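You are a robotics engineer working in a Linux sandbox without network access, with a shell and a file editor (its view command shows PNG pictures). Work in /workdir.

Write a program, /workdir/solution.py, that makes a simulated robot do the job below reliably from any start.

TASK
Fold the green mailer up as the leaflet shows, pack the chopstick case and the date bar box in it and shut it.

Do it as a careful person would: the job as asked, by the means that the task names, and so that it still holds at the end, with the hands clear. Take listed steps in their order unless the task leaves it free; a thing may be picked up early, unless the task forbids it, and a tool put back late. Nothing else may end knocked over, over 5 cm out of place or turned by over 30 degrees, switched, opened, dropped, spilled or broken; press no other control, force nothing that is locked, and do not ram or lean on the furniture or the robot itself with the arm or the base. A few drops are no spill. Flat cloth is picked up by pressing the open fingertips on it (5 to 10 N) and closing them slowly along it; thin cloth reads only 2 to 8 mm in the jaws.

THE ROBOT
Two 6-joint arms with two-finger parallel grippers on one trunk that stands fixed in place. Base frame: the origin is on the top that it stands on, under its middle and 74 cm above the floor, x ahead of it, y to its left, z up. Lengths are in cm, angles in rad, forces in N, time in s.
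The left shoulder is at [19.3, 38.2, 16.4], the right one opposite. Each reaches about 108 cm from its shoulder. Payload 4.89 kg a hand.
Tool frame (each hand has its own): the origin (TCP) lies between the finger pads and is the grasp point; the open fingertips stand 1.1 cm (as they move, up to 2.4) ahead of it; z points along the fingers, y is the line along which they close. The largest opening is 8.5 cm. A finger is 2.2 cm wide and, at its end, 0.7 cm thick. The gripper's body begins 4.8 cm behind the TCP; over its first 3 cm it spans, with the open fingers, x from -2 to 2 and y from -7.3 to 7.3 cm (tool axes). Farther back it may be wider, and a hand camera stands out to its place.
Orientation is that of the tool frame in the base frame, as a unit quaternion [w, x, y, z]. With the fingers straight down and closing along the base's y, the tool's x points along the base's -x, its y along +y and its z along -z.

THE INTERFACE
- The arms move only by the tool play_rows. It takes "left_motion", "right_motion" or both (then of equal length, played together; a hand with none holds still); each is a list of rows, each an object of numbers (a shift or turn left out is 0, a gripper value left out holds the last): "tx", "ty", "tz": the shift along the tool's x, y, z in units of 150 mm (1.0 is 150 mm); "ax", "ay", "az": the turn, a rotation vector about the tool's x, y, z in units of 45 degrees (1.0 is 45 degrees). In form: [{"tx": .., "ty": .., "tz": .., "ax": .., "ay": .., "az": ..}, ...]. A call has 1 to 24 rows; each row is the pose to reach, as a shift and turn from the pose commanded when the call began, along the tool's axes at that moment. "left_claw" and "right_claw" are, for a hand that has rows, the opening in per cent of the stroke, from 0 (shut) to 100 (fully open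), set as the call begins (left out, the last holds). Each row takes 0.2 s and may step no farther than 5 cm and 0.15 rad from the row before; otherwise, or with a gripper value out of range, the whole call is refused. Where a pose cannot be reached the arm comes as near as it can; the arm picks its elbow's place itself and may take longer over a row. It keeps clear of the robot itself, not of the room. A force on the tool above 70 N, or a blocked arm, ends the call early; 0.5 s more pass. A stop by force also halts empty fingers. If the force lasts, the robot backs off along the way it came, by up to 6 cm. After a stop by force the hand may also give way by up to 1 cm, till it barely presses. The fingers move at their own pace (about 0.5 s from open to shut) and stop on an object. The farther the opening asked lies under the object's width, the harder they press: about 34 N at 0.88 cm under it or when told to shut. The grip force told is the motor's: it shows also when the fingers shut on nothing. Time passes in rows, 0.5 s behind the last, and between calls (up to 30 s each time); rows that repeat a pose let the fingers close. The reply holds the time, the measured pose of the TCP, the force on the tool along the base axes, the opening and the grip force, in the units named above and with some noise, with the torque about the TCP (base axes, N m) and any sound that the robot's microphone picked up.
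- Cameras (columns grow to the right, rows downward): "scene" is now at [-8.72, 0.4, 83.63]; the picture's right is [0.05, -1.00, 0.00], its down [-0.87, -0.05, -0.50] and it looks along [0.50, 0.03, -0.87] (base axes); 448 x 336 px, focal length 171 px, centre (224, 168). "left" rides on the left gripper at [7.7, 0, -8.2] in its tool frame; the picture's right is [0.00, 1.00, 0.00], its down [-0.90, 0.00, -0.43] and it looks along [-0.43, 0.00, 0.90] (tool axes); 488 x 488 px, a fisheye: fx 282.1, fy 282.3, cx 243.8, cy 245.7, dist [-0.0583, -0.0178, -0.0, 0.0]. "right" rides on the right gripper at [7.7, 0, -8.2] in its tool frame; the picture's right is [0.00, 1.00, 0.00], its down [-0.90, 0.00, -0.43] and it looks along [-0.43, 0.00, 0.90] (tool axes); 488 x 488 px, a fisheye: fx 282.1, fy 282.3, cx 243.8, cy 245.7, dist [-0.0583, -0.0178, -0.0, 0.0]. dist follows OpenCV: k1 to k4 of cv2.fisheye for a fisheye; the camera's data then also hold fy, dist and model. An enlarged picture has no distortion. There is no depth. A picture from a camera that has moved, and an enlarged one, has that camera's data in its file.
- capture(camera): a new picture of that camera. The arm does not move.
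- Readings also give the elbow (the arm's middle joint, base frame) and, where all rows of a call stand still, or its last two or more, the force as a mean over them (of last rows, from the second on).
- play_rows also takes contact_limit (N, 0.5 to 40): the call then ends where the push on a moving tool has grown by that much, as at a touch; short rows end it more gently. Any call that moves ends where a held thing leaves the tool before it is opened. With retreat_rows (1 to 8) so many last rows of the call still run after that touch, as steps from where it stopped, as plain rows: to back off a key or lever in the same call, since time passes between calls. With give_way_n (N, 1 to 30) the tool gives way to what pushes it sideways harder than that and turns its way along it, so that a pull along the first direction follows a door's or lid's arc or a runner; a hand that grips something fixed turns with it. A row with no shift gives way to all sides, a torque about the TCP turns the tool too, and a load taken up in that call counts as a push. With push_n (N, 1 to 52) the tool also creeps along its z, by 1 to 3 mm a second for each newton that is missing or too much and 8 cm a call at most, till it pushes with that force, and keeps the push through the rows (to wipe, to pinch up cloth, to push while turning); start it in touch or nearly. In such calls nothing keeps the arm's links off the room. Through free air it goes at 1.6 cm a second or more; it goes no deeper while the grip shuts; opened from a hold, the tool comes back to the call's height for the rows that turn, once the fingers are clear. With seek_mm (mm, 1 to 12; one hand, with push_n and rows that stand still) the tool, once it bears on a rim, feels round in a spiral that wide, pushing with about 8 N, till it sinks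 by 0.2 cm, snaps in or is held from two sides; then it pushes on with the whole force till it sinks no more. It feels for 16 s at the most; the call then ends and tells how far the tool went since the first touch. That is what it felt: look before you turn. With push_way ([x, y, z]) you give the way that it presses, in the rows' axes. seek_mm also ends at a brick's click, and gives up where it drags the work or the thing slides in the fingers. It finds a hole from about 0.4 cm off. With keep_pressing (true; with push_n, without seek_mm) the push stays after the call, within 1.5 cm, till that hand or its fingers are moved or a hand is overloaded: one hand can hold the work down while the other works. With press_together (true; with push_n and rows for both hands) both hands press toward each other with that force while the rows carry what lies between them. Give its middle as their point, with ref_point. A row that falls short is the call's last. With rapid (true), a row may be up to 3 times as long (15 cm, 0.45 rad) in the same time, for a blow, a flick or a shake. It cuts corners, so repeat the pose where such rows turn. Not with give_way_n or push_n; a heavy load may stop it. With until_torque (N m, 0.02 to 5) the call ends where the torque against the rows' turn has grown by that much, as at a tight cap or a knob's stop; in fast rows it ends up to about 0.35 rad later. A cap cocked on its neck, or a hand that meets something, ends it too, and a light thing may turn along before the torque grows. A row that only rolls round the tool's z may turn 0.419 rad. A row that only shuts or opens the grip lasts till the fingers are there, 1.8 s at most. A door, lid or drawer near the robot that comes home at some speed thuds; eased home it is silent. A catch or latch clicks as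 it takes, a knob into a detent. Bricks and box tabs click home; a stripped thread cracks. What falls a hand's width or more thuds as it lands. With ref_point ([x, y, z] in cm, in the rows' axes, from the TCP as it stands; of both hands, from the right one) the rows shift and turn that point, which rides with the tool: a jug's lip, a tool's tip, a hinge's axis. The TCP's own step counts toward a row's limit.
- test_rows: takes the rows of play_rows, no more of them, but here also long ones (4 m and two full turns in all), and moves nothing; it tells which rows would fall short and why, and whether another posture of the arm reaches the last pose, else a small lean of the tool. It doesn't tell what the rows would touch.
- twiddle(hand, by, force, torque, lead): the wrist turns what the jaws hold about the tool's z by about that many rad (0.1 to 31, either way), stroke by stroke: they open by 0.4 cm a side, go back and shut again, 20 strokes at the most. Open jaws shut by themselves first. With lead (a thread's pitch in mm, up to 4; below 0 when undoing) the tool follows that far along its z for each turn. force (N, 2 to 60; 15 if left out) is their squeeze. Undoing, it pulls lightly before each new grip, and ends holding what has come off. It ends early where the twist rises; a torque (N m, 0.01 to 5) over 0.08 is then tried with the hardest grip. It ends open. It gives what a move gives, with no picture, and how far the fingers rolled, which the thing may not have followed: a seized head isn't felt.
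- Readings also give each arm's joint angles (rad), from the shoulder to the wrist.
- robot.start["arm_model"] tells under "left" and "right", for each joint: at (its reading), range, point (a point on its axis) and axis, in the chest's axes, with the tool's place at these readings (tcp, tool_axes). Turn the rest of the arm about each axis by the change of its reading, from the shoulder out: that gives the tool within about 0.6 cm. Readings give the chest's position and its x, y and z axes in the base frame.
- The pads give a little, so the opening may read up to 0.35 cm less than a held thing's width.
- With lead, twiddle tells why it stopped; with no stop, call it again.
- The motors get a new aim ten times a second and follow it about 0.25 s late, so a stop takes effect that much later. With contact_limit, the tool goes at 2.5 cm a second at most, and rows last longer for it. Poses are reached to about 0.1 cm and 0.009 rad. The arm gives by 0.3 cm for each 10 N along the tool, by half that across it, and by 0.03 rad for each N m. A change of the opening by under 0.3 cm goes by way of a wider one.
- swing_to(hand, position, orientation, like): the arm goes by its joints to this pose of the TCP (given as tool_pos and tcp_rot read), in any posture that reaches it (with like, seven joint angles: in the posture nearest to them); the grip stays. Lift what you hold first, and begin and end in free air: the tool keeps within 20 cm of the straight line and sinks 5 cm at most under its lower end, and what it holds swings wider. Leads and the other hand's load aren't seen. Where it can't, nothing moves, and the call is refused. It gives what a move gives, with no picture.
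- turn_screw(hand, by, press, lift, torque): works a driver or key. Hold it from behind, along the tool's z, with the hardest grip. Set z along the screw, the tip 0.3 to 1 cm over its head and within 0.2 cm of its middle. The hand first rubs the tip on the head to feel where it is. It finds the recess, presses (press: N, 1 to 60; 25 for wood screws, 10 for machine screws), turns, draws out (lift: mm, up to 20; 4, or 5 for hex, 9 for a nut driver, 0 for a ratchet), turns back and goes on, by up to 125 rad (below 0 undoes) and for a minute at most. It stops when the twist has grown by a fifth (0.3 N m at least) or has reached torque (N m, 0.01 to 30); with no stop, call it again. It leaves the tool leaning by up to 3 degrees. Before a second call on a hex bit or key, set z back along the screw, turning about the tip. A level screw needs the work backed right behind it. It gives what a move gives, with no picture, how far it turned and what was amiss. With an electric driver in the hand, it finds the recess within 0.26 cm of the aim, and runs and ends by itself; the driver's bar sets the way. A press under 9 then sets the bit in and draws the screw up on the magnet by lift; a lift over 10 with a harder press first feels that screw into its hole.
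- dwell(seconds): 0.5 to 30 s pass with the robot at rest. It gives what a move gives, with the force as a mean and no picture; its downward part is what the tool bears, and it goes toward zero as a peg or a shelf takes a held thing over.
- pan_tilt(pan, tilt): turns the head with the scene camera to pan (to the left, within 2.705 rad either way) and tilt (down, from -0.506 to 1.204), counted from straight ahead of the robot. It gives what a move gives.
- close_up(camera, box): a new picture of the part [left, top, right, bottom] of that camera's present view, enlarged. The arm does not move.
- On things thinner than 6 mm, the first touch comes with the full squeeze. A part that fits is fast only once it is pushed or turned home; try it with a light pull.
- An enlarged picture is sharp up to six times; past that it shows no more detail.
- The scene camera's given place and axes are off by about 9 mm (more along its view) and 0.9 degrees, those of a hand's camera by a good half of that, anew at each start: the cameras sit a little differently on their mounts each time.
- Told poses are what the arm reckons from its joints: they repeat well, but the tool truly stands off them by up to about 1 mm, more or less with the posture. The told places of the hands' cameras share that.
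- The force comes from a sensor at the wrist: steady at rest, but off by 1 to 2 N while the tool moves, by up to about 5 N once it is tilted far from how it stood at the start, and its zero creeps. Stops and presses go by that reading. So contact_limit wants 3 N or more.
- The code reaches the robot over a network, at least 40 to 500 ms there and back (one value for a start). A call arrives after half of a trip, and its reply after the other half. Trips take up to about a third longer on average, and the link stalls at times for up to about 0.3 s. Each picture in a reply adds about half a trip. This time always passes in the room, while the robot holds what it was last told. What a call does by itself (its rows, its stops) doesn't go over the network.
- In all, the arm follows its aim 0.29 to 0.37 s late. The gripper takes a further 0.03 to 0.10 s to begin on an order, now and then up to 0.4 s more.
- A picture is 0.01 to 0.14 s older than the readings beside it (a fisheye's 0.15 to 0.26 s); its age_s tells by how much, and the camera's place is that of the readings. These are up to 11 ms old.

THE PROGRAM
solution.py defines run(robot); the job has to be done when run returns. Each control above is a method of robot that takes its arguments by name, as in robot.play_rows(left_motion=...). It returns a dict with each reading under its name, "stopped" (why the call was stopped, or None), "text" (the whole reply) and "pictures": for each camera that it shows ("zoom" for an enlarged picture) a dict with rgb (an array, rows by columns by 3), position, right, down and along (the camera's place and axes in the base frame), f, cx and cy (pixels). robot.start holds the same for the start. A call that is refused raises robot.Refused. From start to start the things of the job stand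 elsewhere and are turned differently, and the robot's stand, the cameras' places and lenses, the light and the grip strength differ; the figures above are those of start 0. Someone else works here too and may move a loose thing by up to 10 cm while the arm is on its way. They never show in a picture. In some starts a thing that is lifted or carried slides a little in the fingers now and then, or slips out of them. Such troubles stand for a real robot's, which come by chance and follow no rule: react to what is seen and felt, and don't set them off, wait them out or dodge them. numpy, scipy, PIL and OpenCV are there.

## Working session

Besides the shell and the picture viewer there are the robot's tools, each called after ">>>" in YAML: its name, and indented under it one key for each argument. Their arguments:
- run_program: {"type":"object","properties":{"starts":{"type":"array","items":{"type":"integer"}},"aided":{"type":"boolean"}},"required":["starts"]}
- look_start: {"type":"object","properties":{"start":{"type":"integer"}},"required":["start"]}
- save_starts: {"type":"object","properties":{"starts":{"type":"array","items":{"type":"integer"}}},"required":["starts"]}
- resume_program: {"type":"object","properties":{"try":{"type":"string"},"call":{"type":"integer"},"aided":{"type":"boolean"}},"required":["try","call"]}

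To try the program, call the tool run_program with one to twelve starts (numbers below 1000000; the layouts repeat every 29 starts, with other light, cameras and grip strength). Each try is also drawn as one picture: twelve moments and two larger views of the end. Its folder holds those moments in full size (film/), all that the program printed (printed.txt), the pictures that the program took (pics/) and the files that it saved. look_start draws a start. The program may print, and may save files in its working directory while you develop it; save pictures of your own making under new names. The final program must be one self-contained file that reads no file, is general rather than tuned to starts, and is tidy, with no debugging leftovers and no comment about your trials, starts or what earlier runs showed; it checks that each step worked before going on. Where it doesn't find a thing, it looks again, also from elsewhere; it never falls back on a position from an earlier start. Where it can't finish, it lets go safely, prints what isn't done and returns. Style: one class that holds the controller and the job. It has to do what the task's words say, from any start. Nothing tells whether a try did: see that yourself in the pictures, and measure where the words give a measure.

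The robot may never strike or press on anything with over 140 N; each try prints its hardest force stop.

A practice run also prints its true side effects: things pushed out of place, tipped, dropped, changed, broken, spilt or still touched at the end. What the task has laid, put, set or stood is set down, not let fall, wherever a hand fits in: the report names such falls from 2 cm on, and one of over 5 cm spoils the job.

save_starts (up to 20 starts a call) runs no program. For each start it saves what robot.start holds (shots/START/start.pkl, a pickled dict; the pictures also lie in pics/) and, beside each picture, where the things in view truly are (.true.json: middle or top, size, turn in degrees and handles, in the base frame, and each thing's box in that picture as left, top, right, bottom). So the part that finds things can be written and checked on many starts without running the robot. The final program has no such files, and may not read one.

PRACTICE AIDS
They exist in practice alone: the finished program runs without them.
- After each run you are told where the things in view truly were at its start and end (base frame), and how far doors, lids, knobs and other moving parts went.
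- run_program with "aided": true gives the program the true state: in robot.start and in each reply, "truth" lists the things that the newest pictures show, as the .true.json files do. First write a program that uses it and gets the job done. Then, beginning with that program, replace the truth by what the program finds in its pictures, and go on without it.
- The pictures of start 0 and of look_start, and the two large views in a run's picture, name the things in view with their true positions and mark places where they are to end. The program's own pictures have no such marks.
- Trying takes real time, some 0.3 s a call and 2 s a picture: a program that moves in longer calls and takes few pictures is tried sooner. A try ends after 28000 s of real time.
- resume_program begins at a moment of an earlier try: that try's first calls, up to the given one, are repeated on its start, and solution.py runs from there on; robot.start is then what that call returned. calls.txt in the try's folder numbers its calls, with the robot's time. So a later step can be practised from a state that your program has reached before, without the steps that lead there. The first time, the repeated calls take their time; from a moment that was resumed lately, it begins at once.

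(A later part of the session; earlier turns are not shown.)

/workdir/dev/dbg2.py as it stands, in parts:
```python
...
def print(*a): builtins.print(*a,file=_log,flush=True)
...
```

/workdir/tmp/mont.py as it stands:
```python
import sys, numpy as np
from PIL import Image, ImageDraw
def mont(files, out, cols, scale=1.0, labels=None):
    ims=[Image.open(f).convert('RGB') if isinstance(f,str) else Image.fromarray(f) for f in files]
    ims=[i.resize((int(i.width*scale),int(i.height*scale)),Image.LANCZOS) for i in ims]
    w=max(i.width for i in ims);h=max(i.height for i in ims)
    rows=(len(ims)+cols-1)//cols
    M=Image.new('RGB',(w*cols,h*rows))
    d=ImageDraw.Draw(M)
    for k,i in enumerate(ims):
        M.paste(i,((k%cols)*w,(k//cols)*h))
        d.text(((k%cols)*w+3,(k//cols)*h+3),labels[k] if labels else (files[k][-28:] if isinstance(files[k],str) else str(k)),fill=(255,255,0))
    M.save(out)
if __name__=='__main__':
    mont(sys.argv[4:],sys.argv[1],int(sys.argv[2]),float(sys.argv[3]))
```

View /workdir/tmp/m.png

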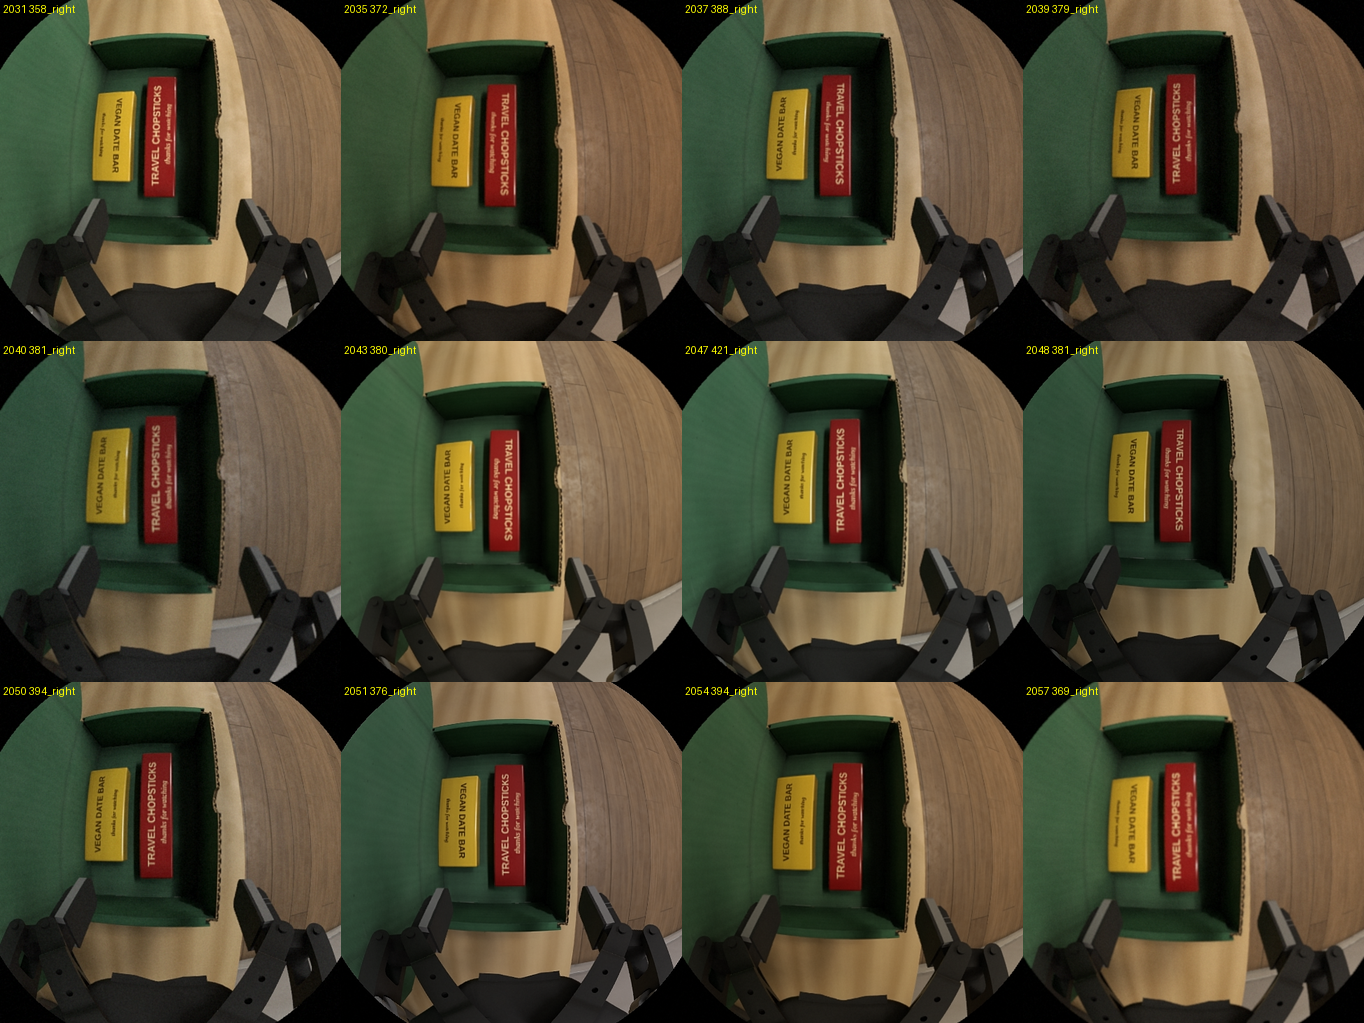

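```bash
cd /workdir && python3 - <<'E'
import sys,glob,numpy as np
sys.path.insert(0,'tmp')
from mont import mont
from PIL import Image
ims,l=[],[]
for D in sorted(glob.glob('runs/068_*')):
    im=Image.open(D+'/film.png').convert('RGB')
    ims.append(np.array(im.crop((960,400,1280,600)))); l.append(D[-4:])
print(im.size)
mont(ims,'tmp/e.png',4,1.2,l)
E
```

```text
(1280, 1000)
```

View /workdir/tmp/e.png

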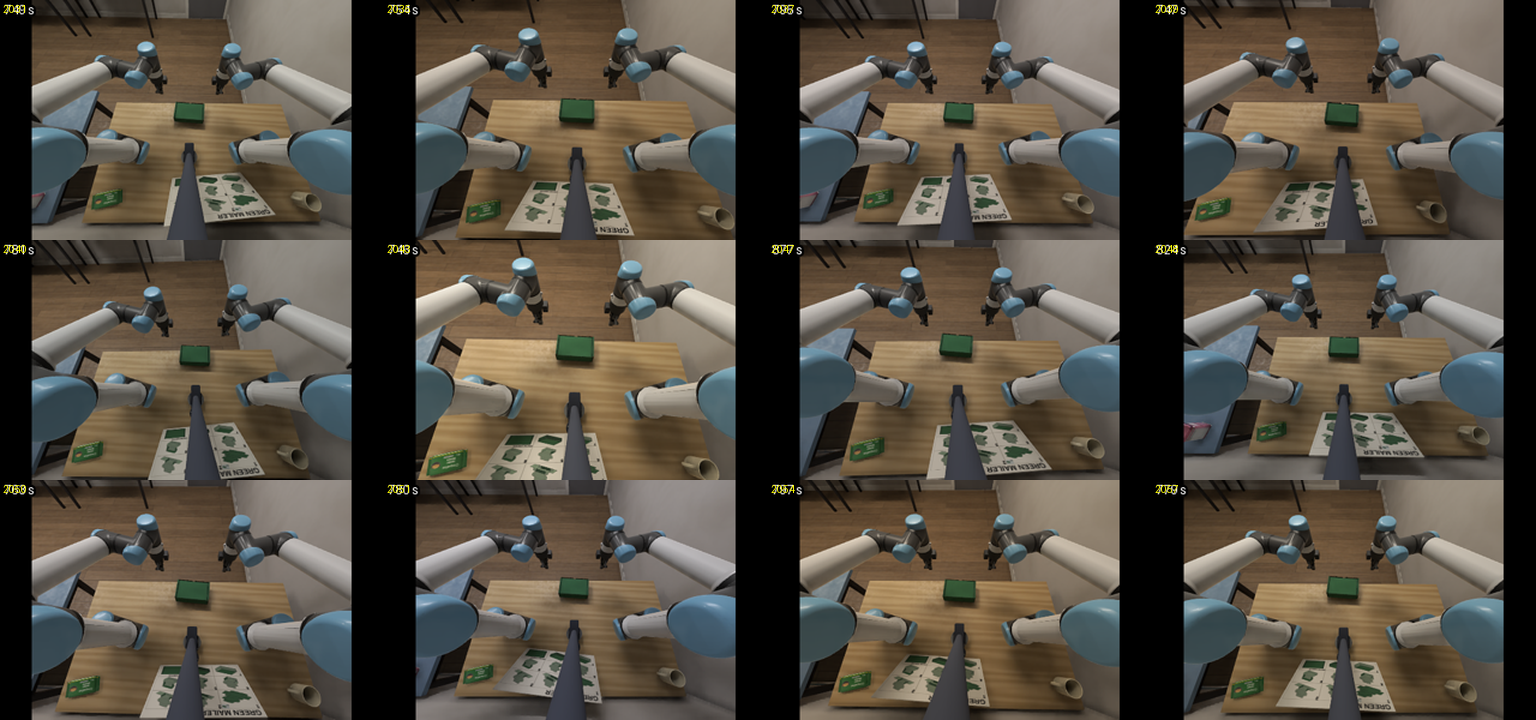

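>>> run_program:
  starts: [2045,2053,2055,2042,2044,2056,2058,2032,2033,2046,2049,2052]

```text
start 2045: the program ran to its end; ended at 929 s after 484 calls; force stops 0; side effects: none; picture: runs/069_start2045/film.png
truly, at the start (base frame, cm): green mailer middle [10.0, -17.4, 0.2], turned -99.0 degrees; chopstick case middle [23.6, 12.8, 1.0], turned -168.0 degrees; green mailer inside top [10.4, -17.4, 0.3], turned -99.0 degrees; date bar box middle [19.9, -43.7, 1.0], turned 68.0 degrees; green mailer left lid wing middle [31.1, -8.9, 0.2], turned to 0.0 degrees (shut 90.0, open 0.0); leaflet middle [53.7, -24.9, 13.3], turned -94.0 degrees; green mailer left back ear middle [21.6, -6.2, 0.2], turned to 0.0 degrees (shut 90.0, open 0.0); green mailer tuck flap middle [38.3, -21.9, 0.2], turned to -0.0 degrees (shut 90.0, open 0.0); green mailer lid middle [29.1, -20.4, 0.2], turned to -0.0 degrees (shut 90.0, open 0.0); green mailer back wall middle [19.7, -18.9, 0.2], turned to -0.0 degrees (shut 90.0, open 0.0); green mailer left wall top middle [12.8, -0.2, 0.2], turned to 0.0 degrees (shut 90.0, open 0.0); green mailer left outer wall middle [12.2, -3.8, 0.2], turned to 0.0 degrees (shut 90.0, open 0.0); green mailer left inner wall middle [13.3, 3.4, 0.2], turned to 0.0 degrees (shut 90.0, open 0.0); green mailer right lid wing middle [27.4, -32.0, 0.2], turned to 0.0 degrees (shut 90.0, open 0.0); lid middle [57.5, -111.0, 10.7], turned -102.0 degrees
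truly, at the end (base frame, cm): green mailer left wall top middle [29.3, -10.0, 6.9], turned to 89.4 degrees (shut 90.0, open 0.0); green mailer right wall top middle [28.0, 10.0, 6.9], turned to 89.4 degrees (shut 90.0, open 0.0); green mailer left outer wall middle [29.3, -10.4, 3.5], turned to 89.6 degrees (shut 90.0, open 0.0); green mailer left lid wing middle [28.9, -9.3, 4.1], turned to 88.1 degrees (shut 90.0, open 0.0); green mailer left inner wall middle [29.3, -9.7, 3.6], turned to 91.0 degrees (shut 90.0, open 0.0); green mailer right outer wall middle [28.0, 10.3, 3.5], turned to 89.6 degrees (shut 90.0, open 0.0); green mailer right lid wing middle [27.7, 9.2, 4.1], turned to 88.1 degrees (shut 90.0, open 0.0); green mailer right inner wall middle [28.1, 9.6, 3.6], turned to 90.9 degrees (shut 90.0, open 0.0); leaflet middle [53.7, -24.9, 13.3], turned -94.0 degrees; green mailer lid middle [28.3, -0.1, 6.6], turned to 93.7 degrees (shut 90.0, open 0.0); green mailer front wall middle [35.1, 0.4, 3.5], turned to 90.0 degrees (shut 90.0, open 0.0); green mailer tuck flap middle [34.6, 0.3, 3.4], turned to 85.6 degrees (shut 90.0, open 0.0); green mailer back wall middle [22.2, -0.5, 3.5], turned to 88.4 degrees (shut 90.0, open 0.0); mug middle [57.5, 37.0, 4.8], turned -102.0 degrees
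truly, parts that move: green mailer left lid wing turns from 90 (shut) to 0 (open) degrees: 0 at the start, -5.3 to 95.3 on the way, 88.1 at the end; green mailer left back ear turns from 90 (shut) to 0 (open) degrees: 0 at the start, 0 to 158 on the way, 89.6 at the end; green mailer tuck flap turns from 90 (shut) to 0 (open) degrees: -0 at the start, -2.2 to 105.8 on the way, 85.6 at the end; green mailer lid turns from 90 (shut) to 0 (open) degrees: -0 at the start, -0.2 to 95.9 on the way, 93.7 at the end; green mailer back wall turns from 90 (shut) to 0 (open) degrees: -0 at the start, -0 to 125.2 on the way, 88.4 at the end; green mailer left wall top turns from 90 (shut) to 0 (open) degrees: 0 at the start, -0.1 to 95.4 on the way, 89.4 at the end; green mailer left outer wall turns from 90 (shut) to 0 (open) degrees: 0 at the start, -0.1 to 90.5 on the way, 89.6 at the end; green mailer left inner wall turns from 90 (shut) to 0 (open) degrees: 0 at the start, 0 to 154.2 on the way, 91 at the end

start 2053: the program ran to its end; ended at 887 s after 448 calls; force stops 0; side effects: none; picture: runs/069_start2053/film.png
truly, at the start (base frame, cm): green mailer middle [11.6, -23.3, 0.2], turned -94.0 degrees; chopstick case middle [20.2, 17.4, 1.0], turned 71.0 degrees; green mailer inside top [12.0, -23.4, 0.3], turned -94.0 degrees; date bar box middle [25.2, -52.0, 1.0], turned 32.0 degrees; leaflet middle [55.1, -20.4, 13.3], turned -89.0 degrees; green mailer left lid wing middle [31.8, -13.1, 0.2], turned to 0.0 degrees (shut 90.0, open 0.0); green mailer tuck flap middle [40.1, -25.4, 0.2], turned to -0.0 degrees (shut 90.0, open 0.0); green mailer lid middle [30.9, -24.7, 0.2], turned to -0.0 degrees (shut 90.0, open 0.0); green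 mailer left back ear middle [22.1, -11.2, 0.2], turned to 0.0 degrees (shut 90.0, open 0.0); green mailer back wall middle [21.3, -24.0, 0.2], turned to -0.0 degrees (shut 90.0, open 0.0); green mailer right lid wing middle [30.1, -36.4, 0.2], turned to 0.0 degrees (shut 90.0, open 0.0); green mailer left wall top middle [12.8, -6.0, 0.2], turned to 0.0 degrees (shut 90.0, open 0.0); green mailer left inner wall middle [13.1, -2.4, 0.2], turned to 0.0 degrees (shut 90.0, open 0.0); green mailer left outer wall middle [12.6, -9.7, 0.2], turned to 0.0 degrees (shut 90.0, open 0.0); lid middle [57.5, -111.0, 10.7], turned -102.0 degrees
truly, at the end (base frame, cm): green mailer left wall top middle [29.2, -10.2, 6.9], turned to 89.5 degrees (shut 90.0, open 0.0); green mailer right wall top middle [28.1, 9.9, 6.9], turned to 89.8 degrees (shut 90.0, open 0.0); green mailer left outer wall middle [29.2, -10.5, 3.5], turned to 89.6 degrees (shut 90.0, open 0.0); green mailer left lid wing middle [28.8, -9.4, 4.1], turned to 88.1 degrees (shut 90.0, open 0.0); green mailer left inner wall middle [29.2, -9.8, 3.6], turned to 90.8 degrees (shut 90.0, open 0.0); green mailer right outer wall middle [28.1, 10.2, 3.5], turned to 89.6 degrees (shut 90.0, open 0.0); green mailer right lid wing middle [27.7, 9.1, 4.1], turned to 88.1 degrees (shut 90.0, open 0.0); green mailer right inner wall middle [28.1, 9.5, 3.6], turned to 90.6 degrees (shut 90.0, open 0.0); leaflet middle [55.1, -20.4, 13.3], turned -89.0 degrees; green mailer lid middle [28.2, -0.2, 6.6], turned to 94.4 degrees (shut 90.0, open 0.0); green mailer front wall middle [35.1, 0.2, 3.5], turned to 89.3 degrees (shut 90.0, open 0.0); green mailer tuck flap middle [34.6, 0.2, 3.4], turned to 84.8 degrees (shut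 90.0, open 0.0); green mailer back wall middle [22.1, -0.5, 3.5], turned to 87.7 degrees (shut 90.0, open 0.0); mug middle [57.5, 37.0, 4.8], turned -102.0 degrees
truly, parts that move: green mailer left lid wing turns from 90 (shut) to 0 (open) degrees: 0 at the start, -3.7 to 95.4 on the way, 88.1 at the end; green mailer tuck flap turns from 90 (shut) to 0 (open) degrees: -0 at the start, -1.5 to 107.1 on the way, 84.8 at the end; green mailer lid turns from 90 (shut) to 0 (open) degrees: -0 at the start, -0.5 to 96.5 on the way, 94.4 at the end; green mailer left back ear turns from 90 (shut) to 0 (open) degrees: 0 at the start, 0 to 159.5 on the way, 89.6 at the end; green mailer back wall turns from 90 (shut) to 0 (open) degrees: -0 at the start, -0 to 126.2 on the way, 87.7 at the end; green mailer right lid wing turns from 90 (shut) to 0 (open) degrees: 0 at the start, -3.8 to 96.3 on the way, 88.1 at the end; green mailer left wall top turns from 90 (shut) to 0 (open) degrees: 0 at the start, -0.1 to 95.1 on the way, 89.5 at the end; green mailer left inner wall turns from 90 (shut) to 0 (open) degrees: 0 at the start, -0.1 to 154.2 on the way, 90.8 at the end

start 2055: the program ran to its end; ended at 842 s after 457 calls; force stops 0; side effects: none; picture: runs/069_start2055/film.png
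truly, at the start (base frame, cm): green mailer middle [12.1, 18.0, 0.2], turned -99.0 degrees; chopstick case middle [28.0, 48.7, 1.0], turned 2.0 degrees; green mailer inside top [12.4, 18.0, 0.3], turned -99.0 degrees; date bar box middle [28.9, -9.3, 1.0], turned -10.0 degrees; leaflet middle [54.8, 12.0, 13.3], turned -92.0 degrees; green mailer tuck flap middle [40.3, 13.6, 0.2], turned to -0.0 degrees (shut 90.0, open 0.0); green mailer right lid wing middle [29.4, 3.5, 0.2], turned to 0.0 degrees (shut 90.0, open 0.0); green mailer lid middle [31.2, 15.0, 0.2], turned to -0.0 degrees (shut 90.0, open 0.0)
truly, at the end (base frame, cm): green mailer right wall top middle [29.0, 10.1, 6.9], turned to 89.2 degrees (shut 90.0, open 0.0); green mailer left wall top middle [28.3, -9.9, 6.9], turned to 89.2 degrees (shut 90.0, open 0.0); green mailer right outer wall middle [29.1, 10.5, 3.5], turned to 89.6 degrees (shut 90.0, open 0.0); green mailer right lid wing middle [28.6, 9.4, 4.1], turned to 88.1 degrees (shut 90.0, open 0.0); green mailer right inner wall middle [29.0, 9.8, 3.6], turned to 91.2 degrees (shut 90.0, open 0.0); green mailer left outer wall middle [28.3, -10.2, 3.5], turned to 89.6 degrees (shut 90.0, open 0.0); green mailer left lid wing middle [27.9, -9.1, 4.1], turned to 88.1 degrees (shut 90.0, open 0.0); green mailer left inner wall middle [28.3, -9.5, 3.6], turned to 91.2 degrees (shut 90.0, open 0.0); leaflet middle [54.8, 12.0, 13.3], turned -92.0 degrees; green mailer lid middle [28.3, 0.2, 6.6], turned to 94.0 degrees (shut 90.0, open 0.0); green mailer front wall middle [35.1, -0.1, 3.5], turned to 89.7 degrees (shut 90.0, open 0.0); green mailer tuck flap middle [34.6, -0.1, 3.4], turned to 85.4 degrees (shut 90.0, open 0.0); green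 mailer back wall middle [22.2, 0.4, 3.5], turned to 88.1 degrees (shut 90.0, open 0.0); chocolate bar middle [57.5, -41.0, 0.7], turned -78.0 degrees
truly, parts that move: green mailer tuck flap turns from 90 (shut) to 0 (open) degrees: -0 at the start, -0.1 to 105.6 on the way, 85.4 at the end; green mailer right lid wing turns from 90 (shut) to 0 (open) degrees: 0 at the start, -3.2 to 95.7 on the way, 88.1 at the end; green mailer lid turns from 90 (shut) to 0 (open) degrees: -0 at the start, -0.4 to 96.4 on the way, 94 at the end; green mailer left lid wing turns from 90 (shut) to 0 (open) degrees: 0 at the start, -3.2 to 96.2 on the way, 88.1 at the end; green mailer left back ear turns from 90 (shut) to 0 (open) degrees: 0 at the start, 0 to 149.2 on the way, 89.6 at the end; green mailer back wall turns from 90 (shut) to 0 (open) degrees: -0 at the start, -0.1 to 126 on the way, 88.1 at the end; green mailer left wall top turns from 90 (shut) to 0 (open) degrees: 0 at the start, 0 to 95 on the way, 89.2 at the end; green mailer left outer wall turns from 90 (shut) to 0 (open) degrees: 0 at the start, -0.1 to 90.4 on the way, 89.6 at the end

start 2042: the program ran to its end; ended at 785 s after 438 calls; force stops 0; side effects: none; picture: runs/069_start2042/film.png
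truly, at the start (base frame, cm): green mailer middle [24.9, 0.6, 0.2], turned 83.0 degrees; chopstick case middle [3.7, -27.5, 1.0], turned 166.0 degrees; green mailer inside top [24.5, 0.7, 0.3], turned 83.0 degrees; date bar box middle [28.9, 41.9, 1.0], turned 20.0 degrees; green mailer right front ear middle [36.0, 12.2, 0.2], turned to -0.0 degrees (shut 90.0, open 0.0); green mailer right inner wall middle [27.4, 21.5, 0.2], turned to 0.0 degrees (shut 90.0, open 0.0); green mailer right wall top middle [27.0, 17.9, 0.2], turned to 0.0 degrees (shut 90.0, open 0.0); green mailer right outer wall middle [26.5, 14.2, 0.2], turned to 0.0 degrees (shut 90.0, open 0.0)
truly, at the end (base frame, cm): green mailer right wall top middle [31.1, 10.1, 6.9], turned to 89.6 degrees (shut 90.0, open 0.0); green mailer left wall top middle [30.4, -9.9, 6.9], turned to 89.3 degrees (shut 90.0, open 0.0); green mailer right outer wall middle [31.2, 10.4, 3.5], turned to 89.6 degrees (shut 90.0, open 0.0); green mailer right lid wing middle [30.8, 9.4, 4.1], turned to 88.1 degrees (shut 90.0, open 0.0); green mailer left outer wall middle [30.4, -10.3, 3.5], turned to 89.6 degrees (shut 90.0, open 0.0); green mailer right inner wall middle [31.1, 9.8, 3.6], turned to 90.8 degrees (shut 90.0, open 0.0); green mailer left lid wing middle [30.1, -9.2, 4.1], turned to 88.1 degrees (shut 90.0, open 0.0); green mailer left inner wall middle [30.4, -9.6, 3.6], turned to 91.1 degrees (shut 90.0, open 0.0); green mailer lid middle [30.4, 0.1, 6.6], turned to 93.9 degrees (shut 90.0, open 0.0); green mailer front wall middle [37.2, -0.2, 3.5], turned to 89.6 degrees (shut 90.0, open 0.0); green mailer tuck flap middle [36.7, -0.1, 3.4], turned to 85.5 degrees (shut 90.0, open 0.0);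 green mailer back wall middle [24.3, 0.3, 3.5], turned to 88.2 degrees (shut 90.0, open 0.0)
truly, parts that move: green mailer right front ear turns from 90 (shut) to 0 (open) degrees: -0 at the start, -10.3 to 159.2 on the way, 89.5 at the end; green mailer right inner wall turns from 90 (shut) to 0 (open) degrees: 0 at the start, 0 to 154.2 on the way, 90.8 at the end; green mailer right wall top turns from 90 (shut) to 0 (open) degrees: 0 at the start, 0 to 95 on the way, 89.6 at the end; green mailer right outer wall turns from 90 (shut) to 0 (open) degrees: 0 at the start, -0.1 to 90.5 on the way, 89.6 at the end; green mailer left front ear turns from 90 (shut) to 0 (open) degrees: -0 at the start, -10.3 to 158.6 on the way, 89.5 at the end; green mailer left inner wall turns from 90 (shut) to 0 (open) degrees: 0 at the start, 0 to 154.2 on the way, 91.1 at the end; green mailer left wall top turns from 90 (shut) to 0 (open) degrees: 0 at the start, 0 to 95 on the way, 89.3 at the end; green mailer left outer wall turns from 90 (shut) to 0 (open) degrees: 0 at the start, -0.1 to 90.5 on the way, 89.6 at the end

start 2044: the program ran to its end; ended at 794 s after 397 calls; force stops 0; side effects: none; picture: runs/069_start2044/film.png
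truly, at the start (base frame, cm): green mailer middle [25.2, -12.0, 0.2], turned 98.0 degrees; chopstick case middle [29.8, -53.3, 1.0], turned 125.0 degrees; green mailer inside top [24.8, -12.0, 0.3], turned 98.0 degrees; date bar box middle [19.4, 31.2, 1.0], turned -180.0 degrees; green mailer right front ear middle [33.0, 2.0, 0.2], turned to -0.0 degrees (shut 90.0, open 0.0); green mailer front wall middle [34.9, -10.7, 0.2], turned to 0.0 degrees (shut 90.0, open 0.0); green mailer right outer wall middle [23.4, 1.6, 0.2], turned to 0.0 degrees (shut 90.0, open 0.0); green mailer right wall top middle [22.9, 5.2, 0.2], turned to 0.0 degrees (shut 90.0, open 0.0); green mailer left front ear middle [36.5, -23.5, 0.2], turned to -0.0 degrees (shut 90.0, open 0.0); green mailer right inner wall middle [22.4, 8.8, 0.2], turned to 0.0 degrees (shut 90.0, open 0.0); green mailer left outer wall middle [27.0, -25.6, 0.2], turned to 0.0 degrees (shut 90.0, open 0.0); green mailer right back ear middle [14.0, -0.5, 0.2], turned to 0.0 degrees (shut 90.0, open 0.0); green mailer back wall middle [15.5, -13.3, 0.2], turned to -0.0 degrees (shut 90.0, open 0.0); green mailer left wall top middle [27.5, -29.2, 0.2], turned to 0.0 degrees (shut 90.0, open 0.0); green mailer left back ear middle [17.4, -26.0, 0.2], turned to 0.0 degrees (shut 90.0, open 0.0); green mailer left inner wall middle [28.0, -32.8, 0.2], turned to 0.0 degrees (shut 90.0, open 0.0)
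truly, at the end (base frame, cm): green mailer right wall top middle [31.4, 9.9, 6.8], turned to 91.0 degrees (shut 90.0, open 0.0); green mailer left wall top middle [30.4, -10.1, 6.8], turned to 91.7 degrees (shut 90.0, open 0.0); green mailer right outer wall middle [31.5, 10.2, 3.5], turned to 89.6 degrees (shut 90.0, open 0.0); green mailer right lid wing middle [31.2, 9.2, 4.1], turned to 88.1 degrees (shut 90.0, open 0.0); green mailer right inner wall middle [31.4, 9.6, 3.5], turned to 89.3 degrees (shut 90.0, open 0.0); green mailer left outer wall middle [30.4, -10.4, 3.5], turned to 89.6 degrees (shut 90.0, open 0.0); green mailer left lid wing middle [30.2, -9.4, 4.1], turned to 88.1 degrees (shut 90.0, open 0.0); green mailer left inner wall middle [30.4, -9.8, 3.5], turned to 88.7 degrees (shut 90.0, open 0.0); green mailer lid middle [30.7, -0.1, 6.6], turned to 92.7 degrees (shut 90.0, open 0.0); green mailer front wall middle [37.4, -0.4, 3.5], turned to 88.6 degrees (shut 90.0, open 0.0); green mailer tuck flap middle [37.0, -0.4, 3.4], turned to 86.7 degrees (shut 90.0, open 0.0); green mailer back wall middle [24.5, 0.2, 3.5], turned to 89.4 degrees (shut 90.0, open 0.0)
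truly, parts that move: green mailer right front ear turns from 90 (shut) to 0 (open) degrees: -0 at the start, -10.8 to 159.6 on the way, 89.5 at the end; green mailer front wall turns from 90 (shut) to 0 (open) degrees: 0 at the start, 0 to 140.2 on the way, 88.6 at the end; green mailer right outer wall turns from 90 (shut) to 0 (open) degrees: 0 at the start, -0.1 to 90.5 on the way, 89.6 at the end; green mailer right wall top turns from 90 (shut) to 0 (open) degrees: 0 at the start, -0.1 to 96.8 on the way, 91 at the end; green mailer left front ear turns from 90 (shut) to 0 (open) degrees: -0 at the start, -10.8 to 160.3 on the way, 89.6 at the end; green mailer right inner wall turns from 90 (shut) to 0 (open) degrees: 0 at the start, 0 to 154.2 on the way, 89.3 at the end; green mailer left outer wall turns from 90 (shut) to 0 (open) degrees: 0 at the start, -0.1 to 90.5 on the way, 89.6 at the end; green mailer right back ear turns from 90 (shut) to 0 (open) degrees: 0 at the start, 0 to 159.8 on the way, 89.6 at the end

start 2056: the program ran to its end; ended at 806 s after 473 calls; force stops 0; side effects: none; picture: runs/069_start2056/film.png
truly, at the start (base frame, cm): green mailer middle [21.6, 3.8, 0.2], turned 92.0 degrees; chopstick case middle [19.6, -33.0, 1.0], turned -61.0 degrees; green mailer inside top [21.2, 3.8, 0.3], turned 92.0 degrees; date bar box middle [31.7, 33.7, 1.0], turned 55.0 degrees; green mailer left front ear middle [31.8, -8.6, 0.2], turned to -0.0 degrees (shut 90.0, open 0.0); green mailer right front ear middle [30.7, 17.1, 0.2], turned to -0.0 degrees (shut 90.0, open 0.0); green mailer front wall middle [31.4, 4.3, 0.2], turned to 0.0 degrees (shut 90.0, open 0.0); green mailer left inner wall middle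 [22.5, -17.2, 0.2], turned to -0.0 degrees (shut 90.0, open 0.0); green mailer left wall top middle [22.4, -13.5, 0.2], turned to -0.0 degrees (shut 90.0, open 0.0); green mailer left outer wall middle [22.2, -9.8, 0.2], turned to 0.0 degrees (shut 90.0, open 0.0); green mailer right wall top middle [20.9, 21.2, 0.2], turned to 0.0 degrees (shut 90.0, open 0.0); green mailer right inner wall middle [20.7, 24.8, 0.2], turned to 0.0 degrees (shut 90.0, open 0.0); green mailer right outer wall middle [21.1, 17.5, 0.2], turned to 0.0 degrees (shut 90.0, open 0.0)
truly, at the end (base frame, cm): green mailer right wall top middle [30.9, 10.2, 6.8], turned to 91.5 degrees (shut 90.0, open 0.0); green mailer left wall top middle [29.4, -9.8, 6.8], turned to 91.6 degrees (shut 90.0, open 0.0); green mailer right outer wall middle [30.9, 10.5, 3.5], turned to 89.6 degrees (shut 90.0, open 0.0); green mailer right lid wing middle [30.7, 9.5, 4.1], turned to 88.1 degrees (shut 90.0, open 0.0); green mailer right inner wall middle [30.9, 9.9, 3.5], turned to 88.8 degrees (shut 90.0, open 0.0); green mailer left outer wall middle [29.4, -10.1, 3.5], turned to 89.6 degrees (shut 90.0, open 0.0); green mailer left lid wing middle [29.3, -9.0, 4.1], turned to 88.1 degrees (shut 90.0, open 0.0); green mailer left inner wall middle [29.4, -9.4, 3.5], turned to 88.7 degrees (shut 90.0, open 0.0); green mailer lid middle [30.0, 0.2, 6.6], turned to 92.1 degrees (shut 90.0, open 0.0); green mailer front wall middle [36.6, -0.3, 3.5], turned to 88.6 degrees (shut 90.0, open 0.0); green mailer tuck flap middle [36.2, -0.2, 3.4], turned to 87.4 degrees (shut 90.0, open 0.0); green mailer back wall middle [23.8, 0.7, 3.5], turned to 90.0 degrees (shut 90.0, open 0.0)
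truly, parts that move: green mailer left front ear turns from 90 (shut) to 0 (open) degrees: -0 at the start, -10.4 to 159.4 on the way, 89.6 at the end; green mailer right front ear turns from 90 (shut) to 0 (open) degrees: -0 at the start, -10.4 to 160.1 on the way, 89.6 at the end; green mailer front wall turns from 90 (shut) to 0 (open) degrees: 0 at the start, 0 to 140 on the way, 88.6 at the end; green mailer left inner wall turns from 90 (shut) to 0 (open) degrees: -0 at the start, -0 to 154.2 on the way, 88.7 at the end; green mailer left wall top turns from 90 (shut) to 0 (open) degrees: -0 at the start, -0.2 to 97 on the way, 91.6 at the end; green mailer left outer wall turns from 90 (shut) to 0 (open) degrees: 0 at the start, -0.1 to 90.4 on the way, 89.6 at the end; green mailer right wall top turns from 90 (shut) to 0 (open) degrees: 0 at the start, -0.1 to 97 on the way, 91.5 at the end; green mailer right inner wall turns from 90 (shut) to 0 (open) degrees: 0 at the start, 0 to 154.2 on the way, 88.8 at the end
Starting a step again: the panel's edge was not felt

start 2058: the program ran to its end; ended at 713 s after 392 calls; force stops 0; side effects: none; picture: runs/069_start2058/film.png
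truly, at the start (base frame, cm): green mailer middle [23.6, -2.6, 0.2], turned 62.0 degrees; chopstick case middle [27.0, -38.5, 1.0], turned -168.0 degrees; green mailer inside top [23.2, -2.4, 0.3], turned 62.0 degrees; date bar box middle [21.8, 37.3, 1.0], turned 86.0 degrees; green mailer right inner wall middle [33.4, 16.0, 0.2], turned to 0.0 degrees (shut 90.0, open 0.0); green mailer right wall top middle [31.7, 12.8, 0.2], turned to 0.0 degrees (shut 90.0, open 0.0); green mailer right front ear middle [38.1, 4.3, 0.2], turned to -0.0 degrees (shut 90.0, open 0.0); green mailer right outer wall middle [30.0, 9.5, 0.2], turned to 0.0 degrees (shut 90.0, open 0.0); green mailer left front ear middle [26.1, -18.4, 0.2], turned to -0.0 degrees (shut 90.0, open 0.0); green mailer front wall middle [32.2, -7.1, 0.2], turned to 0.0 degrees (shut 90.0, open 0.0)
truly, at the end (base frame, cm): green mailer right wall top middle [33.2, 10.3, 6.8], turned to 91.7 degrees (shut 90.0, open 0.0); green mailer left wall top middle [31.4, -9.6, 6.8], turned to 91.4 degrees (shut 90.0, open 0.0); green mailer right outer wall middle [33.2, 10.7, 3.5], turned to 89.6 degrees (shut 90.0, open 0.0); green mailer right lid wing middle [33.0, 9.6, 4.1], turned to 88.1 degrees (shut 90.0, open 0.0); green mailer right inner wall middle [33.2, 10.0, 3.5], turned to 88.7 degrees (shut 90.0, open 0.0); green mailer left outer wall middle [31.3, -9.9, 3.5], turned to 89.6 degrees (shut 90.0, open 0.0); green mailer left lid wing middle [31.3, -8.9, 4.1], turned to 88.1 degrees (shut 90.0, open 0.0); green mailer left inner wall middle [31.4, -9.3, 3.5], turned to 89.0 degrees (shut 90.0, open 0.0); green mailer lid middle [32.2, 0.4, 6.6], turned to 91.7 degrees (shut 90.0, open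 0.0); green mailer front wall middle [38.8, -0.2, 3.5], turned to 86.8 degrees (shut 90.0, open 0.0); green mailer tuck flap middle [38.4, -0.2, 3.4], turned to 87.8 degrees (shut 90.0, open 0.0); green mailer back wall middle [25.9, 0.9, 3.5], turned to 90.4 degrees (shut 90.0, open 0.0)
truly, parts that move: green mailer right inner wall turns from 90 (shut) to 0 (open) degrees: 0 at the start, 0 to 154.2 on the way, 88.7 at the end; green mailer right wall top turns from 90 (shut) to 0 (open) degrees: 0 at the start, -0.1 to 96.8 on the way, 91.7 at the end; green mailer right front ear turns from 90 (shut) to 0 (open) degrees: -0 at the start, -11.4 to 160.5 on the way, 89.5 at the end; green mailer right outer wall turns from 90 (shut) to 0 (open) degrees: 0 at the start, -0.1 to 90.4 on the way, 89.6 at the end; green mailer left front ear turns from 90 (shut) to 0 (open) degrees: -0 at the start, -11.4 to 160.7 on the way, 89.6 at the end; green mailer front wall turns from 90 (shut) to 0 (open) degrees: 0 at the start, 0 to 140.4 on the way, 86.8 at the end; green mailer right back ear turns from 90 (shut) to 0 (open) degrees: 0 at the start, 0 to 149.8 on the way, 89.6 at the end; green mailer left wall top turns from 90 (shut) to 0 (open) degrees: 0 at the start, -0.3 to 96.8 on the way, 91.4 at the end

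start 2032: the program ran to its end; ended at 825 s after 414 calls; force stops 0; side effects: none; picture: runs/069_start2032/film.png
truly, at the start (base frame, cm): green mailer middle [24.6, -4.5, 0.2], turned 110.0 degrees; chopstick case middle [22.0, -38.6, 1.0], turned -6.0 degrees; green mailer inside top [24.2, -4.7, 0.3], turned 110.0 degrees; date bar box middle [8.9, 26.8, 1.0], turned 23.0 degrees; green mailer front wall middle [33.7, -1.3, 0.2], turned to 0.0 degrees (shut 90.0, open 0.0); green mailer left front ear middle [37.9, -13.4, 0.2], turned to -0.0 degrees (shut 90.0, open 0.0); green mailer right front ear middle [29.3, 10.8, 0.2], turned to -0.0 degrees (shut 90.0, open 0.0)
truly, at the end (base frame, cm): green mailer right wall top middle [34.0, 10.1, 6.9], turned to 89.7 degrees (shut 90.0, open 0.0); green mailer left wall top middle [32.2, -9.9, 6.9], turned to 90.0 degrees (shut 90.0, open 0.0); green mailer right outer wall middle [34.0, 10.4, 3.5], turned to 89.6 degrees (shut 90.0, open 0.0); green mailer right lid wing middle [33.5, 9.4, 4.1], turned to 88.1 degrees (shut 90.0, open 0.0); green mailer right inner wall middle [34.0, 9.8, 3.6], turned to 90.7 degrees (shut 90.0, open 0.0); green mailer left outer wall middle [32.2, -10.2, 3.5], turned to 89.6 degrees (shut 90.0, open 0.0); green mailer left lid wing middle [31.8, -9.1, 4.1], turned to 88.1 degrees (shut 90.0, open 0.0); green mailer left inner wall middle [32.2, -9.5, 3.6], turned to 90.3 degrees (shut 90.0, open 0.0); green mailer lid middle [32.7, 0.2, 6.6], turned to 94.5 degrees (shut 90.0, open 0.0); green mailer front wall middle [39.5, -0.5, 3.5], turned to 89.0 degrees (shut 90.0, open 0.0); green mailer tuck flap middle [39.0, -0.4, 3.4], turned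 to 84.7 degrees (shut 90.0, open 0.0); green mailer back wall middle [26.6, 0.7, 3.5], turned to 87.6 degrees (shut 90.0, open 0.0)
truly, parts that move: green mailer front wall turns from 90 (shut) to 0 (open) degrees: 0 at the start, 0 to 139.9 on the way, 89 at the end; green mailer left front ear turns from 90 (shut) to 0 (open) degrees: -0 at the start, -10.2 to 160.1 on the way, 89.5 at the end; green mailer right front ear turns from 90 (shut) to 0 (open) degrees: -0 at the start, -10.2 to 160.6 on the way, 89.6 at the end; green mailer left inner wall turns from 90 (shut) to 0 (open) degrees: 0 at the start, 0 to 154.2 on the way, 90.3 at the end; green mailer left wall top turns from 90 (shut) to 0 (open) degrees: 0 at the start, 0 to 95.2 on the way, 90 at the end; green mailer left outer wall turns from 90 (shut) to 0 (open) degrees: 0 at the start, -0.1 to 90.4 on the way, 89.6 at the end; green mailer left back ear turns from 90 (shut) to 0 (open) degrees: 0 at the start, 0 to 151.2 on the way, 89.5 at the end; green mailer right inner wall turns from 90 (shut) to 0 (open) degrees: 0 at the start, 0 to 154.2 on the way, 90.7 at the end

start 2033: the program ran to its end; ended at 813 s after 419 calls; force stops 0; side effects: none; picture: runs/069_start2033/film.png
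truly, at the start (base frame, cm): green mailer middle [18.8, -2.7, 0.2], turned 117.0 degrees; chopstick case middle [22.5, -37.9, 1.0], turned 79.0 degrees; green mailer inside top [18.4, -2.9, 0.3], turned 117.0 degrees; date bar box middle [15.7, 28.4, 1.0], turned -5.0 degrees; green mailer front wall middle [27.5, 1.6, 0.2], turned to 0.0 degrees (shut 90.0, open 0.0); green mailer left front ear middle [33.1, -9.9, 0.2], turned to -0.0 degrees (shut 90.0, open 0.0)
truly, at the end (base frame, cm): green mailer right wall top middle [31.1, 9.8, 6.9], turned to 89.4 degrees (shut 90.0, open 0.0); green mailer left wall top middle [30.7, -10.2, 6.9], turned to 89.5 degrees (shut 90.0, open 0.0); green mailer right outer wall middle [31.1, 10.2, 3.5], turned to 89.6 degrees (shut 90.0, open 0.0); green mailer right lid wing middle [30.8, 9.1, 4.1], turned to 88.1 degrees (shut 90.0, open 0.0); green mailer left outer wall middle [30.7, -10.5, 3.5], turned to 89.6 degrees (shut 90.0, open 0.0); green mailer right inner wall middle [31.1, 9.5, 3.6], turned to 90.9 degrees (shut 90.0, open 0.0); green mailer left lid wing middle [30.4, -9.5, 4.1], turned to 88.1 degrees (shut 90.0, open 0.0); green mailer left inner wall middle [30.7, -9.9, 3.6], turned to 90.9 degrees (shut 90.0, open 0.0); green mailer lid middle [30.6, -0.2, 6.6], turned to 93.4 degrees (shut 90.0, open 0.0); green mailer front wall middle [37.3, -0.3, 3.5], turned to 90.9 degrees (shut 90.0, open 0.0); green mailer tuck flap middle [36.9, -0.3, 3.4], turned to 86.0 degrees (shut 90.0, open 0.0); green mailer back wall middle [24.4, -0.1, 3.5], turned to 88.7 degrees (shut 90.0, open 0.0)
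truly, parts that move: green mailer front wall turns from 90 (shut) to 0 (open) degrees: 0 at the start, 0 to 140.2 on the way, 90.9 at the end; green mailer left front ear turns from 90 (shut) to 0 (open) degrees: -0 at the start, -10.9 to 158.1 on the way, 89.6 at the end; green mailer left inner wall turns from 90 (shut) to 0 (open) degrees: 0 at the start, 0 to 154.2 on the way, 90.9 at the end; green mailer left wall top turns from 90 (shut) to 0 (open) degrees: 0 at the start, 0 to 95.1 on the way, 89.5 at the end; green mailer left outer wall turns from 90 (shut) to 0 (open) degrees: 0 at the start, -0.1 to 90.4 on the way, 89.6 at the end; green mailer right front ear turns from 90 (shut) to 0 (open) degrees: -0 at the start, -10.9 to 158.1 on the way, 89.5 at the end; green mailer left back ear turns from 90 (shut) to 0 (open) degrees: 0 at the start, 0 to 149.6 on the way, 89.6 at the end; green mailer right wall top turns from 90 (shut) to 0 (open) degrees: 0 at the start, -0.1 to 95.1 on the way, 89.4 at the end

start 2046: the program ran to its end; ended at 923 s after 407 calls; force stops 0; side effects: none; picture: runs/069_start2046/film.png
truly, at the start (base frame, cm): green mailer middle [21.5, 2.3, 0.2], turned 72.0 degrees; chopstick case middle [13.5, -28.6, 1.0], turned -35.0 degrees; green mailer inside top [21.1, 2.4, 0.3], turned 72.0 degrees; date bar box middle [32.9, 35.9, 1.0], turned 33.0 degrees; green mailer left front ear middle [26.6, -13.0, 0.2], turned to -0.0 degrees (shut 90.0, open 0.0); green mailer front wall middle [30.8, -0.8, 0.2], turned to 0.0 degrees (shut 90.0, open 0.0)
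truly, at the end (base frame, cm): green mailer right wall top middle [31.6, 10.4, 6.9], turned to 89.9 degrees (shut 90.0, open 0.0); green mailer left wall top middle [30.2, -9.6, 6.9], turned to 89.9 degrees (shut 90.0, open 0.0); green mailer right outer wall middle [31.6, 10.7, 3.5], turned to 89.6 degrees (shut 90.0, open 0.0); green mailer right lid wing middle [31.0, 9.7, 4.1], turned to 88.1 degrees (shut 90.0, open 0.0); green mailer right inner wall middle [31.5, 10.1, 3.6], turned to 90.5 degrees (shut 90.0, open 0.0); green mailer left outer wall middle [30.2, -9.9, 3.5], turned to 89.6 degrees (shut 90.0, open 0.0); green mailer left lid wing middle [29.8, -8.8, 4.1], turned to 88.1 degrees (shut 90.0, open 0.0); green mailer left inner wall middle [30.3, -9.3, 3.6], turned to 90.5 degrees (shut 90.0, open 0.0); green mailer lid middle [30.4, 0.4, 6.6], turned to 95.1 degrees (shut 90.0, open 0.0); green mailer front wall middle [37.3, 0.0, 3.5], turned to 89.0 degrees (shut 90.0, open 0.0); green mailer tuck flap middle [36.8, 0.0, 3.4], turned to 84.1 degrees (shut 90.0, open 0.0); green mailer back wall middle [24.3, 0.8, 3.5], turned to 87.0 degrees (shut 90.0, open 0.0)
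truly, parts that move: green mailer left front ear turns from 90 (shut) to 0 (open) degrees: -0 at the start, -11.8 to 159.5 on the way, 89.6 at the end; green mailer front wall turns from 90 (shut) to 0 (open) degrees: 0 at the start, 0 to 140.7 on the way, 89 at the end; green mailer right inner wall turns from 90 (shut) to 0 (open) degrees: 0 at the start, 0 to 154.2 on the way, 90.5 at the end; green mailer right wall top turns from 90 (shut) to 0 (open) degrees: 0 at the start, -0.1 to 95.4 on the way, 89.9 at the end; green mailer right front ear turns from 90 (shut) to 0 (open) degrees: -0 at the start, -11.8 to 158.9 on the way, 89.6 at the end; green mailer right outer wall turns from 90 (shut) to 0 (open) degrees: 0 at the start, -0.1 to 90.5 on the way, 89.6 at the end; green mailer right back ear turns from 90 (shut) to 0 (open) degrees: 0 at the start, 0 to 151.2 on the way, 89.6 at the end; green mailer left inner wall turns from 90 (shut) to 0 (open) degrees: 0 at the start, 0 to 154.2 on the way, 90.5 at the end

start 2049: the program ran to its end; ended at 796 s after 461 calls; force stops 0; side effects: none; picture: runs/069_start2049/film.png
truly, at the start (base frame, cm): green mailer middle [25.3, 6.0, 0.2], turned 96.0 degrees; chopstick case middle [22.1, -34.4, 1.0], turned 121.0 degrees; green mailer inside top [24.9, 6.0, 0.3], turned 96.0 degrees; date bar box middle [6.5, 26.5, 1.0], turned -160.0 degrees; green mailer left front ear middle [36.3, -5.8, 0.2], turned to -0.0 degrees (shut 90.0, open 0.0); green mailer left inner wall middle [27.6, -14.9, 0.2], turned to 0.0 degrees (shut 90.0, open 0.0); green mailer left wall top middle [27.2, -11.3, 0.2], turned to 0.0 degrees (shut 90.0, open 0.0); green mailer left outer wall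 middle [26.8, -7.6, 0.2], turned to 0.0 degrees (shut 90.0, open 0.0); green mailer front wall middle [35.0, 7.0, 0.2], turned to 0.0 degrees (shut 90.0, open 0.0)
truly, at the end (base frame, cm): green mailer right wall top middle [31.9, 10.1, 6.9], turned to 89.7 degrees (shut 90.0, open 0.0); green mailer left wall top middle [30.7, -9.9, 6.9], turned to 89.6 degrees (shut 90.0, open 0.0); green mailer right outer wall middle [31.9, 10.4, 3.5], turned to 89.6 degrees (shut 90.0, open 0.0); green mailer right lid wing middle [31.5, 9.4, 4.1], turned to 88.1 degrees (shut 90.0, open 0.0); green mailer right inner wall middle [31.9, 9.7, 3.6], turned to 90.7 degrees (shut 90.0, open 0.0); green mailer left outer wall middle [30.7, -10.3, 3.5], turned to 89.6 degrees (shut 90.0, open 0.0); green mailer left lid wing middle [30.3, -9.2, 4.1], turned to 88.1 degrees (shut 90.0, open 0.0); green mailer left inner wall middle [30.7, -9.6, 3.6], turned to 90.8 degrees (shut 90.0, open 0.0); green mailer lid middle [30.9, 0.1, 6.6], turned to 94.4 degrees (shut 90.0, open 0.0); green mailer front wall middle [37.7, -0.3, 3.5], turned to 89.8 degrees (shut 90.0, open 0.0); green mailer tuck flap middle [37.2, -0.3, 3.4], turned to 84.9 degrees (shut 90.0, open 0.0); green mailer back wall middle [24.8, 0.5, 3.5], turned to 87.7 degrees (shut 90.0, open 0.0)
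truly, parts that move: green mailer left front ear turns from 90 (shut) to 0 (open) degrees: -0 at the start, -10.2 to 159.2 on the way, 89.5 at the end; green mailer left inner wall turns from 90 (shut) to 0 (open) degrees: 0 at the start, 0 to 154.2 on the way, 90.8 at the end; green mailer left wall top turns from 90 (shut) to 0 (open) degrees: 0 at the start, 0 to 95 on the way, 89.6 at the end; green mailer left outer wall turns from 90 (shut) to 0 (open) degrees: 0 at the start, -0.1 to 90.5 on the way, 89.6 at the end; green mailer front wall turns from 90 (shut) to 0 (open) degrees: 0 at the start, 0 to 139.9 on the way, 89.8 at the end; green mailer right front ear turns from 90 (shut) to 0 (open) degrees: -0 at the start, -10.2 to 158.6 on the way, 89.5 at the end; green mailer right inner wall turns from 90 (shut) to 0 (open) degrees: 0 at the start, 0 to 154.2 on the way, 90.7 at the end; green mailer right wall top turns from 90 (shut) to 0 (open) degrees: 0 at the start, 0 to 95 on the way, 89.7 at the end

start 2052: the program ran to its end; ended at 704 s after 397 calls; force stops 0; side effects: none; picture: runs/069_start2052/film.png
truly, at the start (base frame, cm): green mailer middle [25.7, -3.5, 0.2], turned 67.0 degrees; chopstick case middle [34.0, -40.0, 1.0], turned -105.0 degrees; green mailer inside top [25.4, -3.3, 0.3], turned 67.0 degrees; date bar box middle [14.2, 26.4, 1.0], turned 20.0 degrees; green mailer right front ear middle [39.6, 4.7, 0.2], turned to -0.0 degrees (shut 90.0, open 0.0); green mailer right inner wall middle [33.8, 15.9, 0.2], turned to 0.0 degrees (shut 90.0, open 0.0); green mailer right wall top middle [32.4, 12.6, 0.2], turned to 0.0 degrees (shut 90.0, open 0.0); green mailer right outer wall middle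 [31.0, 9.2, 0.2], turned to 0.0 degrees (shut 90.0, open 0.0); green mailer front wall middle [34.7, -7.2, 0.2], turned to 0.0 degrees (shut 90.0, open 0.0); green mailer right back ear middle [21.8, 12.1, 0.2], turned to 0.0 degrees (shut 90.0, open 0.0); green mailer left front ear middle [29.7, -19.1, 0.2], turned to -0.0 degrees (shut 90.0, open 0.0)
truly, at the end (base frame, cm): green mailer right wall top middle [35.2, 10.2, 6.9], turned to 90.4 degrees (shut 90.0, open 0.0); green mailer left wall top middle [34.3, -9.8, 6.9], turned to 90.1 degrees (shut 90.0, open 0.0); green mailer right outer wall middle [35.2, 10.6, 3.5], turned to 89.6 degrees (shut 90.0, open 0.0); green mailer right lid wing middle [34.8, 9.5, 4.1], turned to 88.1 degrees (shut 90.0, open 0.0); green mailer right inner wall middle [35.2, 9.9, 3.5], turned to 90.0 degrees (shut 90.0, open 0.0); green mailer left outer wall middle [34.3, -10.1, 3.5], turned to 89.6 degrees (shut 90.0, open 0.0); green mailer left lid wing middle [33.9, -9.0, 4.1], turned to 88.1 degrees (shut 90.0, open 0.0); green mailer left inner wall middle [34.3, -9.5, 3.6], turned to 90.2 degrees (shut 90.0, open 0.0); green mailer lid middle [34.3, 0.2, 6.6], turned to 94.3 degrees (shut 90.0, open 0.0); green mailer front wall middle [41.2, -0.1, 3.5], turned to 89.6 degrees (shut 90.0, open 0.0); green mailer tuck flap middle [40.7, 0.0, 3.4], turned to 85.0 degrees (shut 90.0, open 0.0); green mailer back wall middle [28.2, 0.5, 3.5], turned to 87.8 degrees (shut 90.0, open 0.0)
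truly, parts that move: green mailer right front ear turns from 90 (shut) to 0 (open) degrees: -0 at the start, -10.8 to 161.1 on the way, 89.6 at the end; green mailer right inner wall turns from 90 (shut) to 0 (open) degrees: 0 at the start, 0 to 154.2 on the way, 90 at the end; green mailer right wall top turns from 90 (shut) to 0 (open) degrees: 0 at the start, 0 to 94.9 on the way, 90.4 at the end; green mailer right outer wall turns from 90 (shut) to 0 (open) degrees: 0 at the start, -0.1 to 90.4 on the way, 89.6 at the end; green mailer front wall turns from 90 (shut) to 0 (open) degrees: 0 at the start, 0 to 140.1 on the way, 89.6 at the end; green mailer right back ear turns from 90 (shut) to 0 (open) degrees: 0 at the start, 0 to 151.5 on the way, 89.6 at the end; green mailer left front ear turns from 90 (shut) to 0 (open) degrees: -0 at the start, -10.8 to 159.4 on the way, 89.5 at the end; green mailer left wall top turns from 90 (shut) to 0 (open) degrees: 0 at the start, -0.2 to 94.7 on the way, 90.1 at the end
```

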